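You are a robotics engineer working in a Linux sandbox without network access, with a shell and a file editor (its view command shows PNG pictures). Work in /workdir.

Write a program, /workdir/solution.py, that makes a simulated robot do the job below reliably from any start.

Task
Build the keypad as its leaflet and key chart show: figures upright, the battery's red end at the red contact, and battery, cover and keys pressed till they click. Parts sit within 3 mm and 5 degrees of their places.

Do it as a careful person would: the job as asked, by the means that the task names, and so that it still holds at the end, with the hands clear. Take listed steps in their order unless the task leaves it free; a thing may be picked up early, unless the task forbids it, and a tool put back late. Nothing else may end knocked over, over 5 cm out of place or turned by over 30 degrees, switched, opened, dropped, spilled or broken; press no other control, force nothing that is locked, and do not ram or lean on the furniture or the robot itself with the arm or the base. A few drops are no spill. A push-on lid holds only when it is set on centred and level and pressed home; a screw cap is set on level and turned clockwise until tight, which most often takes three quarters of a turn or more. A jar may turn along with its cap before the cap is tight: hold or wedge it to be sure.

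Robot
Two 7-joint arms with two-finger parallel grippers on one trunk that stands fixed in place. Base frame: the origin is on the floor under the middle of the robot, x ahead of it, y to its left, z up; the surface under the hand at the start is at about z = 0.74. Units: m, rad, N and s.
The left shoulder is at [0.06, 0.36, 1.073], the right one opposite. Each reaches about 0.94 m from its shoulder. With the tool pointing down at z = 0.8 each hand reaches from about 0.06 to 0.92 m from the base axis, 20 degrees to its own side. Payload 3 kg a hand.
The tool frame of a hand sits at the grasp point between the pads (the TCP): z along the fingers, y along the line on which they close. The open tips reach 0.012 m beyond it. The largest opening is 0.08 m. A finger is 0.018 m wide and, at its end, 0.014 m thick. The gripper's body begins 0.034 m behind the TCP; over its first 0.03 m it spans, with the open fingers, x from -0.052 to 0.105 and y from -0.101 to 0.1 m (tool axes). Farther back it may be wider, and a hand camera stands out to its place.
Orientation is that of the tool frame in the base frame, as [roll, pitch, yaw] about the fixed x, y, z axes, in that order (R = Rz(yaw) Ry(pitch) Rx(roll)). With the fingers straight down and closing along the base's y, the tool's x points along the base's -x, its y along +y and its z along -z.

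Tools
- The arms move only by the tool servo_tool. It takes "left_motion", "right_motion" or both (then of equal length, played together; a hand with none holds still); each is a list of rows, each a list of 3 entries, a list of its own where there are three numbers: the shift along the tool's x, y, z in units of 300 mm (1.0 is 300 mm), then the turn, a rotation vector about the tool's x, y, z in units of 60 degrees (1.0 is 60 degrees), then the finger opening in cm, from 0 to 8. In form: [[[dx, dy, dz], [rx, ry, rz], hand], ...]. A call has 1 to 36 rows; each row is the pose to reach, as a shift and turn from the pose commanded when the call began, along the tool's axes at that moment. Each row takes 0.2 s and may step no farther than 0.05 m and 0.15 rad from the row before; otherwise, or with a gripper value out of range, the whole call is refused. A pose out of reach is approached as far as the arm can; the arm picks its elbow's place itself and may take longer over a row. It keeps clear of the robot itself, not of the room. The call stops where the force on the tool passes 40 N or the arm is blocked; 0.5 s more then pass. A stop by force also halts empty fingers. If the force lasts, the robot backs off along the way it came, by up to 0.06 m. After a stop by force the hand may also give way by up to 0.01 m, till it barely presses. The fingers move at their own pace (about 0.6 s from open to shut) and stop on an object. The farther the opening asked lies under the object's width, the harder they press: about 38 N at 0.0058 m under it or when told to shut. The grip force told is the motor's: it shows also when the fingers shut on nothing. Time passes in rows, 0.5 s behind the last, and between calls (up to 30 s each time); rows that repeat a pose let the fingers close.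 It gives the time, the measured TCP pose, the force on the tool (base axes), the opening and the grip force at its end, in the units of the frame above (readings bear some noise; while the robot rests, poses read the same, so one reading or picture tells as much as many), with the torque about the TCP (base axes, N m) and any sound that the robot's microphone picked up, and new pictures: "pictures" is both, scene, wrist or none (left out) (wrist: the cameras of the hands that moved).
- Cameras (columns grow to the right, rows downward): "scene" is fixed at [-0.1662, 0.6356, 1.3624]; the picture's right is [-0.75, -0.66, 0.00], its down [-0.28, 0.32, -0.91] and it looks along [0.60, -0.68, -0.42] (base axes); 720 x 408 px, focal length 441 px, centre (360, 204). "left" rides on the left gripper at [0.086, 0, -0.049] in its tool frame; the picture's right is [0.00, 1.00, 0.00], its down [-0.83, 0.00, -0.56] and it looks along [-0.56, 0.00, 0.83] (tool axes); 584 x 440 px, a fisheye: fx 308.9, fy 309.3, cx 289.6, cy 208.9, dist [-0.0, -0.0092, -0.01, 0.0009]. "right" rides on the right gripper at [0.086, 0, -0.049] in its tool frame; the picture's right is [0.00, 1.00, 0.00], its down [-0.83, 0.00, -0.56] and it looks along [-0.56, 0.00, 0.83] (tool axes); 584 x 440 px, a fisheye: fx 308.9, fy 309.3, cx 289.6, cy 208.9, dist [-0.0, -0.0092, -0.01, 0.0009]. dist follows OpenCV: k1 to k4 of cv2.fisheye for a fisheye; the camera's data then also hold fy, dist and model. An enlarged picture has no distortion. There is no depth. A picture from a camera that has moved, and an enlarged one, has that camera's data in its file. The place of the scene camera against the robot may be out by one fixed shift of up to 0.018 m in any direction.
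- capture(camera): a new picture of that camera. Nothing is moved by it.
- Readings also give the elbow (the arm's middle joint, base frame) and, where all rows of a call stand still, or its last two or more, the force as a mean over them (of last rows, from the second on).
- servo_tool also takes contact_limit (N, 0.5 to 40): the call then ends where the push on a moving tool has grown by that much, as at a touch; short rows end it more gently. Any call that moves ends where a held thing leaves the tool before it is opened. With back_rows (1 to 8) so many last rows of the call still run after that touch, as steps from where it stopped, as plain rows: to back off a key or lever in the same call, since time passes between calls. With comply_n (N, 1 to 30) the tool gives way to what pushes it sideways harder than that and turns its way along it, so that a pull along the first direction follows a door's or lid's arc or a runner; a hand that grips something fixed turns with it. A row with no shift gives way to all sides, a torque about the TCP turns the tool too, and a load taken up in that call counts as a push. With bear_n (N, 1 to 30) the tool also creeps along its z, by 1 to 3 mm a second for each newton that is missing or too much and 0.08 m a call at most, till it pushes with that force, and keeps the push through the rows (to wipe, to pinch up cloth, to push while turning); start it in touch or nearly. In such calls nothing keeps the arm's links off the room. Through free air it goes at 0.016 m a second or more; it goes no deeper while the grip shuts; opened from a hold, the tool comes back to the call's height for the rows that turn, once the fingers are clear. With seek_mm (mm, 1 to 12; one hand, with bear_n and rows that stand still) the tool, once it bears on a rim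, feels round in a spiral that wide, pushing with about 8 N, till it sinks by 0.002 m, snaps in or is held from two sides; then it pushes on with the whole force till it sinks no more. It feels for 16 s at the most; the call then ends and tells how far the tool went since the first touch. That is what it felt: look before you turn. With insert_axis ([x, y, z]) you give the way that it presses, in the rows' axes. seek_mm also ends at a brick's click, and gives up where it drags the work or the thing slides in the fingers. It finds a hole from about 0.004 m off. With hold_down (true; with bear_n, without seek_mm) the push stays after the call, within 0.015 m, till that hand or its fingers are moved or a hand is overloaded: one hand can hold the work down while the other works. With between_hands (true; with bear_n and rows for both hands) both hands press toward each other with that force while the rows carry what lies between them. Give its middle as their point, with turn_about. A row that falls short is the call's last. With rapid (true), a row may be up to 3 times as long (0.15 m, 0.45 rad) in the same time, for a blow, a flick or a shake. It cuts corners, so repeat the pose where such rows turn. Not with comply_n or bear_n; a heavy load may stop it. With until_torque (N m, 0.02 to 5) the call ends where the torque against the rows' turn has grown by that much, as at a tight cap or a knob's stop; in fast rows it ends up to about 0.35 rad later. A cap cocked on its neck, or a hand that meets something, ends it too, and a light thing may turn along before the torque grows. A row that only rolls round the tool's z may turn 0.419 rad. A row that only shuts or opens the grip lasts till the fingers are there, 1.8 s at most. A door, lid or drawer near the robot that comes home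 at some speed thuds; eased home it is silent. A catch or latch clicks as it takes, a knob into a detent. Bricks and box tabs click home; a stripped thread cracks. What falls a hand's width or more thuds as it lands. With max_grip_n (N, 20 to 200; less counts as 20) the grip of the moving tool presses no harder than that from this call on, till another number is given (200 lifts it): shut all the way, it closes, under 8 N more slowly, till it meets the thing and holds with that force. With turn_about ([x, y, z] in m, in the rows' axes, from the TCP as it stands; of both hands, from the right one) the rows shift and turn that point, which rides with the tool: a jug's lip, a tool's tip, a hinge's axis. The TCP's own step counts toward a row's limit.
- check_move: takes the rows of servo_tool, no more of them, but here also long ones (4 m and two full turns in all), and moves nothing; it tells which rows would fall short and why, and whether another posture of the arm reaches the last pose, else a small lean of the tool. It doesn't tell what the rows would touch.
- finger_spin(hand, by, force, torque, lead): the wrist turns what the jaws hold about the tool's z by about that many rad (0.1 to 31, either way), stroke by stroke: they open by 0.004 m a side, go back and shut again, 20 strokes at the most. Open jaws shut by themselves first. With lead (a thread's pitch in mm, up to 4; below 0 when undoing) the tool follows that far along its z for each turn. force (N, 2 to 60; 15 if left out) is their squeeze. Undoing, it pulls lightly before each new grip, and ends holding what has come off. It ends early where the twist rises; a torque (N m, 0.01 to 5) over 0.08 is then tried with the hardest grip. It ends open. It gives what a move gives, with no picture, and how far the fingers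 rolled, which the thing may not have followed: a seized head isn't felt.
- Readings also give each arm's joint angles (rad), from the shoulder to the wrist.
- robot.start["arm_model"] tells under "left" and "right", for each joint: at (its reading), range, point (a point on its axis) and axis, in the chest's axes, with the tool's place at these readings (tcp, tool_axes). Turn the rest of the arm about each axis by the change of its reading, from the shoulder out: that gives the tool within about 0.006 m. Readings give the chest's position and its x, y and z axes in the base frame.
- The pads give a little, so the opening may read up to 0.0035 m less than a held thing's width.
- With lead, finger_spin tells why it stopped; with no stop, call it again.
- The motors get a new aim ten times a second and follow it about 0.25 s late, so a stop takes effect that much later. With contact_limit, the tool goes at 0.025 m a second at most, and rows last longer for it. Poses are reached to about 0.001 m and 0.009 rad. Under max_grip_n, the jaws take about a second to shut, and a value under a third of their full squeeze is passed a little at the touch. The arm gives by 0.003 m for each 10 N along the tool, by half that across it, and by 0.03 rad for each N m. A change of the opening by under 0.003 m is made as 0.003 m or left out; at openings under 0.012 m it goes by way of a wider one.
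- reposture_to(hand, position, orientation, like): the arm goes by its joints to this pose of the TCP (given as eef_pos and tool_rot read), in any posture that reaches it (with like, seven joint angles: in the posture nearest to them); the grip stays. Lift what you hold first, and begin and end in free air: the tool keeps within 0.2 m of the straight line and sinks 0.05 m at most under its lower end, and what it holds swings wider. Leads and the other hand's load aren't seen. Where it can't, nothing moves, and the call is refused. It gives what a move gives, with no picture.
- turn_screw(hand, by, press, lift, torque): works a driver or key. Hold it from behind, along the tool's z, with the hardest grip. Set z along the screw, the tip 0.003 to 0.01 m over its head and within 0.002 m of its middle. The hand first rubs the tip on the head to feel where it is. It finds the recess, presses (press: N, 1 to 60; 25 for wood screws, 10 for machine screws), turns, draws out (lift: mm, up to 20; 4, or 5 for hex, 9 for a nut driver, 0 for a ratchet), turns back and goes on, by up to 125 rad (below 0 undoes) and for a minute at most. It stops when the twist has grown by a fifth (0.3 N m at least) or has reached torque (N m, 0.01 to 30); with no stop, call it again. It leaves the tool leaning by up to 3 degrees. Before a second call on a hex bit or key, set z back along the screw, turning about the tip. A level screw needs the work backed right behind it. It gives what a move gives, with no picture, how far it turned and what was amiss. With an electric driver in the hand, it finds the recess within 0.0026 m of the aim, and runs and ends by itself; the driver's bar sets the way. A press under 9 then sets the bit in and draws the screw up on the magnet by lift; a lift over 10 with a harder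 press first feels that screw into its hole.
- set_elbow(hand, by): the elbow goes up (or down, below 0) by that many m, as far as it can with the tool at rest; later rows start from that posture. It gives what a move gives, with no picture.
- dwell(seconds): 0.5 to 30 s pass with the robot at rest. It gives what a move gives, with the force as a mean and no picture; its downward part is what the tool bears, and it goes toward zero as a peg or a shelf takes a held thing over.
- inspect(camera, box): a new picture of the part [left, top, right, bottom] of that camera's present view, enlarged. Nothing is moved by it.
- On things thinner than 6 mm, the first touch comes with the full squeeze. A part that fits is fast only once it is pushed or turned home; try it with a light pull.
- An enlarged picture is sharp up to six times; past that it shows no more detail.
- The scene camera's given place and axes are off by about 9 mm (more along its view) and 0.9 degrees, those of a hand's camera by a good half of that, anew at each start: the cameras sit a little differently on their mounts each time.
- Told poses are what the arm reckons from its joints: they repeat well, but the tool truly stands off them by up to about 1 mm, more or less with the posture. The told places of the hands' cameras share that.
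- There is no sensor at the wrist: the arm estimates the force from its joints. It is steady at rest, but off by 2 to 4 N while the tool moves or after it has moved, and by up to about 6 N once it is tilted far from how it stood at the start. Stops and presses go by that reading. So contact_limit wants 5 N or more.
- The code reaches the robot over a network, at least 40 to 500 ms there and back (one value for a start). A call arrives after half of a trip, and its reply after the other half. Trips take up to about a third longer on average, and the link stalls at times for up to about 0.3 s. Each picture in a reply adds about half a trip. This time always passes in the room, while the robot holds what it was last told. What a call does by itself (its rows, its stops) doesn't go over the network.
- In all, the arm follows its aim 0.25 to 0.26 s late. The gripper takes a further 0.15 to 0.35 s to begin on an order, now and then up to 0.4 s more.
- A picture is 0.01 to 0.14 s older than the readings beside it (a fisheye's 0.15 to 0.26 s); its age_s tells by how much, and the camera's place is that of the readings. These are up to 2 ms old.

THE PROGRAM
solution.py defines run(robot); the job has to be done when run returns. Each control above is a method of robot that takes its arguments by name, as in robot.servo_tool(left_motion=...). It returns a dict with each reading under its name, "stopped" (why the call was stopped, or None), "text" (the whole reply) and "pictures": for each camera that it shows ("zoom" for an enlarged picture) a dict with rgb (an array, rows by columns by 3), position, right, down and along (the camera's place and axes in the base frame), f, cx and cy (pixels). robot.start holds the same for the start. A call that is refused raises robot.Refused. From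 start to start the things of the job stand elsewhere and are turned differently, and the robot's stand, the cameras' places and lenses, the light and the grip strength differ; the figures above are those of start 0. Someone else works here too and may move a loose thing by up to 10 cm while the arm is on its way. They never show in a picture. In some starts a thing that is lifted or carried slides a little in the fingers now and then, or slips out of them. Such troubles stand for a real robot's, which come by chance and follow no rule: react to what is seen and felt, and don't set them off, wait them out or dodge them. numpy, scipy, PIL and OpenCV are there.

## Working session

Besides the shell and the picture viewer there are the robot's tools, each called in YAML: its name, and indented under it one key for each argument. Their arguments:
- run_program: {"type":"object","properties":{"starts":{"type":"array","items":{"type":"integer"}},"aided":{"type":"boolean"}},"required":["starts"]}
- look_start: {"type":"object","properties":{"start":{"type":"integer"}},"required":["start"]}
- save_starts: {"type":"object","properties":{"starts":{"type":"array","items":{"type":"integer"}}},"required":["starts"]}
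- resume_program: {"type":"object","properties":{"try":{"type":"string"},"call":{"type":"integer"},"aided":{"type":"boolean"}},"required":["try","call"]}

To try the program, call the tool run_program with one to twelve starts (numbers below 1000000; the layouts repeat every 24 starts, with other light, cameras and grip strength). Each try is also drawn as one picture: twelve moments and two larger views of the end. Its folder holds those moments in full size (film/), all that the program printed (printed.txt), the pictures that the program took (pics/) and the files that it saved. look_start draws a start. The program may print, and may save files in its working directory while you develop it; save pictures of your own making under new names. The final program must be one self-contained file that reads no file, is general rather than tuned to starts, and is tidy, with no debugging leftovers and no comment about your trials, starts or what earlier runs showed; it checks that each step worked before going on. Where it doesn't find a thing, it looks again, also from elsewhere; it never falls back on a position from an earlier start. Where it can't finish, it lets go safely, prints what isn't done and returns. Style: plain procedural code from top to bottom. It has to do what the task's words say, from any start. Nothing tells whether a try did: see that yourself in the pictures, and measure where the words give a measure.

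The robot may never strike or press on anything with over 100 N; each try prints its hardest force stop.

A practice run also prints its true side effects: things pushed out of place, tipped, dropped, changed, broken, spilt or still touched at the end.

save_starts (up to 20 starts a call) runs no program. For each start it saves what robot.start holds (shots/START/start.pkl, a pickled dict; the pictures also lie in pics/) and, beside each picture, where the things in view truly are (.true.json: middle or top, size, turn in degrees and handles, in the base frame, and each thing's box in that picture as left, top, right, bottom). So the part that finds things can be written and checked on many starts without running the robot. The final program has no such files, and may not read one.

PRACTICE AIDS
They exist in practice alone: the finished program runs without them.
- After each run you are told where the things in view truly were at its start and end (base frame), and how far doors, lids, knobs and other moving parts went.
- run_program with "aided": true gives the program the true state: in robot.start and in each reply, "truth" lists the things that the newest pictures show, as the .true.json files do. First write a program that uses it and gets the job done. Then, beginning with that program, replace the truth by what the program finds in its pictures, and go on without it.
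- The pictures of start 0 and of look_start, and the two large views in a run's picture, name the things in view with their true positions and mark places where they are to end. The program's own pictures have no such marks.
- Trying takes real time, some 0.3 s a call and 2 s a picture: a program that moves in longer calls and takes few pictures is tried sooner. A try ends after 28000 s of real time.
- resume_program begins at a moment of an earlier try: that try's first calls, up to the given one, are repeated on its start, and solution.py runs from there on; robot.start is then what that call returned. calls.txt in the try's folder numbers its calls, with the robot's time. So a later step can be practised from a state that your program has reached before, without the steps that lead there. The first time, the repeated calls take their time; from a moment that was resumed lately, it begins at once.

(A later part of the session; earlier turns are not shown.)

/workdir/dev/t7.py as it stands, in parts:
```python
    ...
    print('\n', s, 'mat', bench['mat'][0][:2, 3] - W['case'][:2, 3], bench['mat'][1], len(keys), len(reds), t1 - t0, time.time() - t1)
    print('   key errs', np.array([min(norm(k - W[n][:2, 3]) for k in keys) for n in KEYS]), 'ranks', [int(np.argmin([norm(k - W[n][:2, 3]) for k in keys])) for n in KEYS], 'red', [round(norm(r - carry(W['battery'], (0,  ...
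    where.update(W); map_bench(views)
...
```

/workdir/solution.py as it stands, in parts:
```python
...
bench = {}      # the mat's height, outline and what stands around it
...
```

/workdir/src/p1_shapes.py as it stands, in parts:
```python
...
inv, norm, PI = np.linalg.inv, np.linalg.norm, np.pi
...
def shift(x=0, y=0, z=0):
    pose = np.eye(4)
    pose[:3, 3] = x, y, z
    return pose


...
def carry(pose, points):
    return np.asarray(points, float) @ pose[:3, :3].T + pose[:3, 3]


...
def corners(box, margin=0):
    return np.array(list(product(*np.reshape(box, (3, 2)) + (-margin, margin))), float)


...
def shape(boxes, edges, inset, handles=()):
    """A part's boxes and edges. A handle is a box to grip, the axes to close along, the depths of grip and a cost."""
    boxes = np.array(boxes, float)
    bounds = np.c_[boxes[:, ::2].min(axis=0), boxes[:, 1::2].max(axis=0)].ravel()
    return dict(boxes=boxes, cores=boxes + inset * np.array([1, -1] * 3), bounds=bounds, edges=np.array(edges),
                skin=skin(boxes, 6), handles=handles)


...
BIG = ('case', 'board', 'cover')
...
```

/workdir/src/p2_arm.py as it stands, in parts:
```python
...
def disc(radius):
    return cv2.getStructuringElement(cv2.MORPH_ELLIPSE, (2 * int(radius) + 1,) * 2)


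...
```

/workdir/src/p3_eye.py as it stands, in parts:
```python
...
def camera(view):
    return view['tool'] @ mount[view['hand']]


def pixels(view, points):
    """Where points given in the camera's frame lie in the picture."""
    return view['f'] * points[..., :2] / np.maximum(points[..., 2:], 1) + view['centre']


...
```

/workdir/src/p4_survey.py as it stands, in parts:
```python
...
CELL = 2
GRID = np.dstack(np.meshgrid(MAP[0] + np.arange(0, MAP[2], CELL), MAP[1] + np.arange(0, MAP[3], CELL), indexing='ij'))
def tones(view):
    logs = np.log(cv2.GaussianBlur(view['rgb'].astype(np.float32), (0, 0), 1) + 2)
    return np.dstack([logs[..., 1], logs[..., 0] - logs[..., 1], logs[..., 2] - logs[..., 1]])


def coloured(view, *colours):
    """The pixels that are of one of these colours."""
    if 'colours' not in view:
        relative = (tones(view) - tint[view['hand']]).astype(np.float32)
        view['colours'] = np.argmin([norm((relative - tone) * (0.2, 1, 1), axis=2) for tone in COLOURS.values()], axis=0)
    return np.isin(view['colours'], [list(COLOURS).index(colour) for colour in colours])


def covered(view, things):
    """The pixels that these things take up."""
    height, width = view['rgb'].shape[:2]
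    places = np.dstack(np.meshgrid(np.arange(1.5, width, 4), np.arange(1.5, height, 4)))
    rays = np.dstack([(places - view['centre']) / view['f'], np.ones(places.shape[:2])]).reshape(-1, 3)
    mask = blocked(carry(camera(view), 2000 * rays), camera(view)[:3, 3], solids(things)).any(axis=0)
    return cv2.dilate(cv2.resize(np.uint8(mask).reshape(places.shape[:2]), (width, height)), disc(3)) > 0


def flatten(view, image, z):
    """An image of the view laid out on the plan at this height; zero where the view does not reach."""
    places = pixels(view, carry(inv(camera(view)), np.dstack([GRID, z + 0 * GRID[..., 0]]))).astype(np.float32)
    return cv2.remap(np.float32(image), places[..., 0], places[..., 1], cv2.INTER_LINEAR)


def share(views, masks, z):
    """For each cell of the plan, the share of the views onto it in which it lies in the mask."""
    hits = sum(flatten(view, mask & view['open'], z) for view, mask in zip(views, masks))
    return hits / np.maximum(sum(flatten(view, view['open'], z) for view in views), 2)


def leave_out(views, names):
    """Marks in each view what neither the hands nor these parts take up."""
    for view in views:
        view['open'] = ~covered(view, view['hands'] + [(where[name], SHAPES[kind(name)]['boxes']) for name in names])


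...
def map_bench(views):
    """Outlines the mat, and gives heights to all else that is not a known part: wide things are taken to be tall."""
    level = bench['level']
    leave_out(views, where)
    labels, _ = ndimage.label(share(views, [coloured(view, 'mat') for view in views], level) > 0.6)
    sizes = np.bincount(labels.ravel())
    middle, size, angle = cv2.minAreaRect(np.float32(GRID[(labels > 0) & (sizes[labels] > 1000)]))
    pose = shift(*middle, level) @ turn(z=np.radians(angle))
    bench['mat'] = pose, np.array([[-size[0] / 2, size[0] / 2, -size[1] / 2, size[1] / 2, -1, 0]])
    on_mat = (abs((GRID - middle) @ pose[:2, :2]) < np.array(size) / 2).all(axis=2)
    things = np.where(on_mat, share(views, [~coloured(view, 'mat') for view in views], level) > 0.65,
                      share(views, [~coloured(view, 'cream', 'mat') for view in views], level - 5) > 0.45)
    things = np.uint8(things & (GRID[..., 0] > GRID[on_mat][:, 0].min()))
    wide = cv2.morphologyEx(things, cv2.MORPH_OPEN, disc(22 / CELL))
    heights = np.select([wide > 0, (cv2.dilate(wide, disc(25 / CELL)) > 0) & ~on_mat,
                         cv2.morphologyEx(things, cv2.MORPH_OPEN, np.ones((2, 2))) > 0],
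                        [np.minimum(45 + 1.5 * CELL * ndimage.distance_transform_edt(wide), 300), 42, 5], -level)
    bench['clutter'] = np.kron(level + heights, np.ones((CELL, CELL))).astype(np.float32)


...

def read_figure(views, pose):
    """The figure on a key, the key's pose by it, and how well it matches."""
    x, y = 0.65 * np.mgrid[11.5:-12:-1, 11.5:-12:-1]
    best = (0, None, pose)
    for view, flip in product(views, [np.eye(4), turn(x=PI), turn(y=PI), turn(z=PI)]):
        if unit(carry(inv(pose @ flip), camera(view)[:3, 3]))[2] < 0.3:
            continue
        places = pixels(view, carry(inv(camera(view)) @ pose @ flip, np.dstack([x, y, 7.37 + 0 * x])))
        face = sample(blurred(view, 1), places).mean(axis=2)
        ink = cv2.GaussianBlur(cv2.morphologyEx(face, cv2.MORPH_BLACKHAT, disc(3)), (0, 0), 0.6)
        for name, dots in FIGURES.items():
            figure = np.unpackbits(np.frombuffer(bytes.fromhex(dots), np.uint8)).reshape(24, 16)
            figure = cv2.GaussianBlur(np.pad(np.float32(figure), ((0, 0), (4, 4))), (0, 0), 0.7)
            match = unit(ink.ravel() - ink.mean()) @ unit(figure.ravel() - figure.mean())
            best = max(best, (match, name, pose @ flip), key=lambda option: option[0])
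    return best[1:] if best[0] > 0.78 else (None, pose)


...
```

View /workdir/dev/m.png

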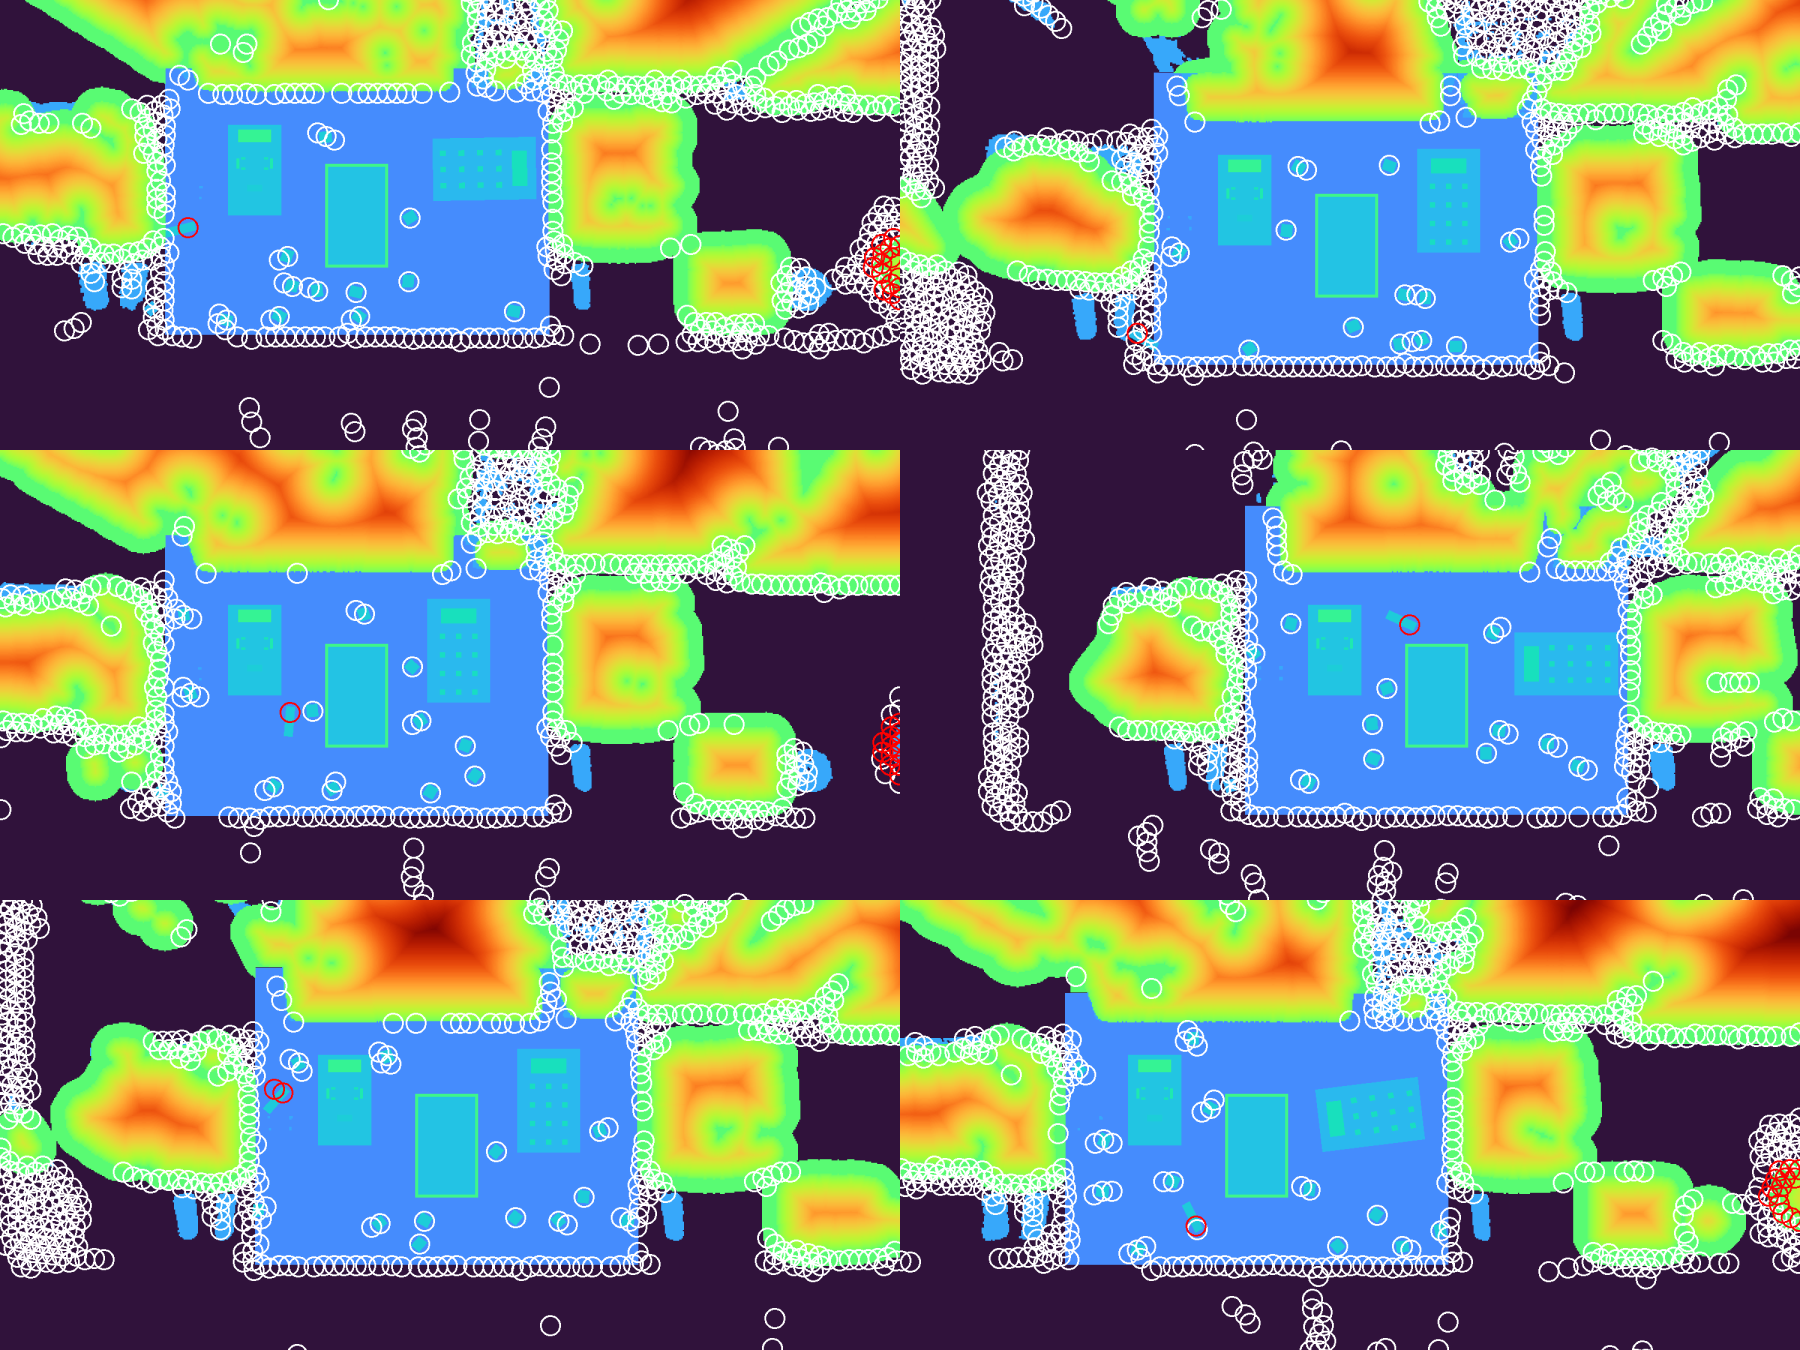

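```bash
cd /workdir; python3 - <<'EOF'
s=open('/workdir/src/p4_survey.py').read()
a=s.index("def covered("); b=s.index("def flatten(")
s=s[:a]+'''def covered(view, things):
    """The pixels that these things take up."""
    mask, blend = np.zeros(view['rgb'].shape[:2], np.uint8), np.linspace(0, 0.5, 6)[:, None, None, None]
    for pose, boxes in things:
        for box in boxes:
            ends = carry(inv(camera(view)) @ pose, corners(box))
            points = (ends * blend + ends[:, None] * (1 - blend)).reshape(-1, 3)
            if points[:, 2].max() > 10:
                cv2.fillConvexPoly(mask, cv2.convexHull(np.int32(pixels(view, points[points[:, 2] > 10]))), 1)
    return cv2.dilate(mask, disc(3)) > 0


'''+s[b:]
s=s.replace('''    places = pixels(view, carry(inv(camera(view)), np.dstack([GRID, z + 0 * GRID[..., 0]]))).astype(np.float32)
    return cv2.remap(np.float32(image), places[..., 0], places[..., 1], cv2.INTER_LINEAR)
''','''    lens = np.float32(inv(camera(view)) @ shift(z=z))
    places = np.float32(pixels(view, np.float32(GRID) @ lens[:3, :2].T + lens[:3, 3]))
    return cv2.remap(np.float32(image), places, None, cv2.INTER_LINEAR)
''')
a=s.index("    wide = cv2.morphologyEx"); b=s.index("def read_figure(")
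s=s[:a]+'''    wide = np.maximum.accumulate(cv2.morphologyEx(things, cv2.MORPH_OPEN, disc(32 / CELL)))
    beside = cv2.dilate(wide, disc(25 / CELL)) > 0
    wide = cv2.morphologyEx(wide | things & beside, cv2.MORPH_OPEN, disc(14 / CELL))
    depth = CELL * ndimage.distance_transform_edt(cv2.morphologyEx(wide, cv2.MORPH_CLOSE, disc(25 / CELL)))
    heights = np.select([depth > 0, beside & ~on_mat, cv2.morphologyEx(things, cv2.MORPH_OPEN, np.ones((2, 2))) > 0],
                        [np.minimum(45 + 1.5 * depth, 300), 42, 5], -level)
    bench['clutter'] = np.kron(level + heights, np.ones((CELL, CELL))).astype(np.float32)
    bench['zone'] = (heights < 40) & (ndimage.distance_transform_edt(~on_mat) < 120 / CELL) & ~front


def peaks(plan, least):
    """The places of a plan's key-sized blots, the clearest first."""
    plan = cv2.GaussianBlur(plan, (0, 0), 5 / CELL) - cv2.GaussianBlur(plan, (0, 0), 14 / CELL)
    tops = (plan > least) & (plan == cv2.dilate(plan, disc(8 / CELL))) & bench['zone']
    return list(GRID[tops][np.argsort(-plan[tops])])


def find_spots(views):
    """Where keys may lie, by their colours on the mat and by their shading beside it, and where the battery's red end may."""
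    leave_out(views, [name for name in where if name in built or name in BIG])
    pose, box = bench['mat']
    masks = []
    for view in views:
        shade, light = np.uint8(40 * tones(view)[..., 0]), coloured(view, 'cream', 'white')
        beside = (cv2.erode(np.uint8(light), disc(3)) > 0) & ~covered(view, [(pose, box + (-2, 2, -2, 2, -9, 0))])
        marked = np.uint8(beside & (cv2.absdiff(shade, cv2.medianBlur(shade, 31)) > 3))
        masks.append(coloured(view, 'pink', 'mint') | light & covered(view, [(pose, box + (8, -8, 8, -8, 0, 0))])
                     | (cv2.morphologyEx(marked, cv2.MORPH_CLOSE, disc(5)) > 0))
    return (peaks(share(views, masks, bench['level'] + 8), 0.12),
            peaks(share(views, [coloured(view, 'red') for view in views], bench['level'] + 6), 0.1))


'''+s[b:]
s=s.replace('''    things = np.uint8(things & (GRID[..., 0] > GRID[on_mat][:, 0].min()))
''','''    front = GRID[..., 0] < GRID[on_mat][:, 0].min()
    things = np.uint8(things & ~front)
''')
open('/workdir/src/p4_survey.py','w').write(s)
s=open('/workdir/dev/t7.py').read()
s=s.replace("round(norm(r - carry(W['battery'], (0, -16, 0))[:2]), 1)","int(norm(r - carry(W['battery'], (0, -16, 0))[:2]))")
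open('/workdir/dev/t7.py','w').write(s)
EOF
python3 dev/t7.py
```

```text
case [ 3. -4.] board [-1. -6.] cover [-3. -3.] 
 1 mat [24. -1.] [[-222.  222. -320.  320.   -1.    0.]] 33 1 7.763475179672241 0.4129338264465332
   key errs [1.41 1.   1.41 1.41 1.41 1.   2.24 2.24 1.41 1.41 3.   3.16] ranks [3, 7, 5, 1, 9, 2, 4, 6, 8, 0, 10, 11] red [2]
   BAD 6 6 0.8244920992445071 [-2.93 -1.5  -5.39 -0.16  0.16  0.01]
case [ 1. -2.] board [-3.  0.] cover [-2.  0.] 
 4 mat [45.  1.] [[-243.  243. -320.  320.   -1.    0.]] 25 1 7.696870565414429 0.39780187606811523
   key errs [1.   2.24 1.   2.24 1.41 1.   1.41 1.   1.   1.   1.   2.  ] ranks [3, 8, 2, 10, 5, 4, 0, 7, 1, 6, 9, 11] red [4]
case [ 1. -4.] board [-3. -2.] cover [-2. -2.] 
 15 mat [34. -0.] [[-234.  234. -319.  319.   -1.    0.]] 36 1 7.997628927230835 0.4637565612792969
   key errs [ 1.41  1.    1.41  2.   12.17  1.    1.    3.16  1.    1.    2.83  3.16] ranks [6, 4, 0, 5, 13, 1, 3, 9, 2, 7, 10, 8] red [0]
   BAD = None 0.9384337177482434 [-0.19 -0.59 -0.16 -0.    0.    3.14]
case [1. 4.] board [-3.  2.] cover [0. 0.] 
 20 mat [59.  0.] [[-319.  319. -257.  257.   -1.    0.]] 29 1 8.374699354171753 0.42638325691223145
   key errs [0.   1.41 1.41 1.   0.   1.41 4.12 1.   1.   0.   2.24 4.12] ranks [1, 2, 0, 4, 8, 5, 12, 3, 7, 6, 9, 10] red [0]
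case [ 1. -2.] board [-3.  0.] cover [-2.  0.] 
 21 mat [49.  0.] [[-319.  319. -247.  247.   -1.    0.]] 29 1 7.978366851806641 0.4307279586791992
   key errs [2.24 1.   1.41 1.   0.   1.41 7.   1.   1.41 2.24 1.41 1.  ] ranks [9, 1, 7, 5, 3, 2, 11, 0, 4, 6, 8, 10] red [0]
case [ 1. -4.] board [-3. -2.] cover [1. 1.] 
 9 mat [28.  0.] [[-319.  319. -226.  226.   -1.    0.]] 30 1 7.909613609313965 0.3970057964324951
   key errs [3.16 1.41 1.41 1.   0.   2.24 1.41 1.41 3.16 0.   4.24 2.83] ranks [10, 2, 0, 3, 6, 1, 9, 8, 5, 4, 11, 7] red [1]
```

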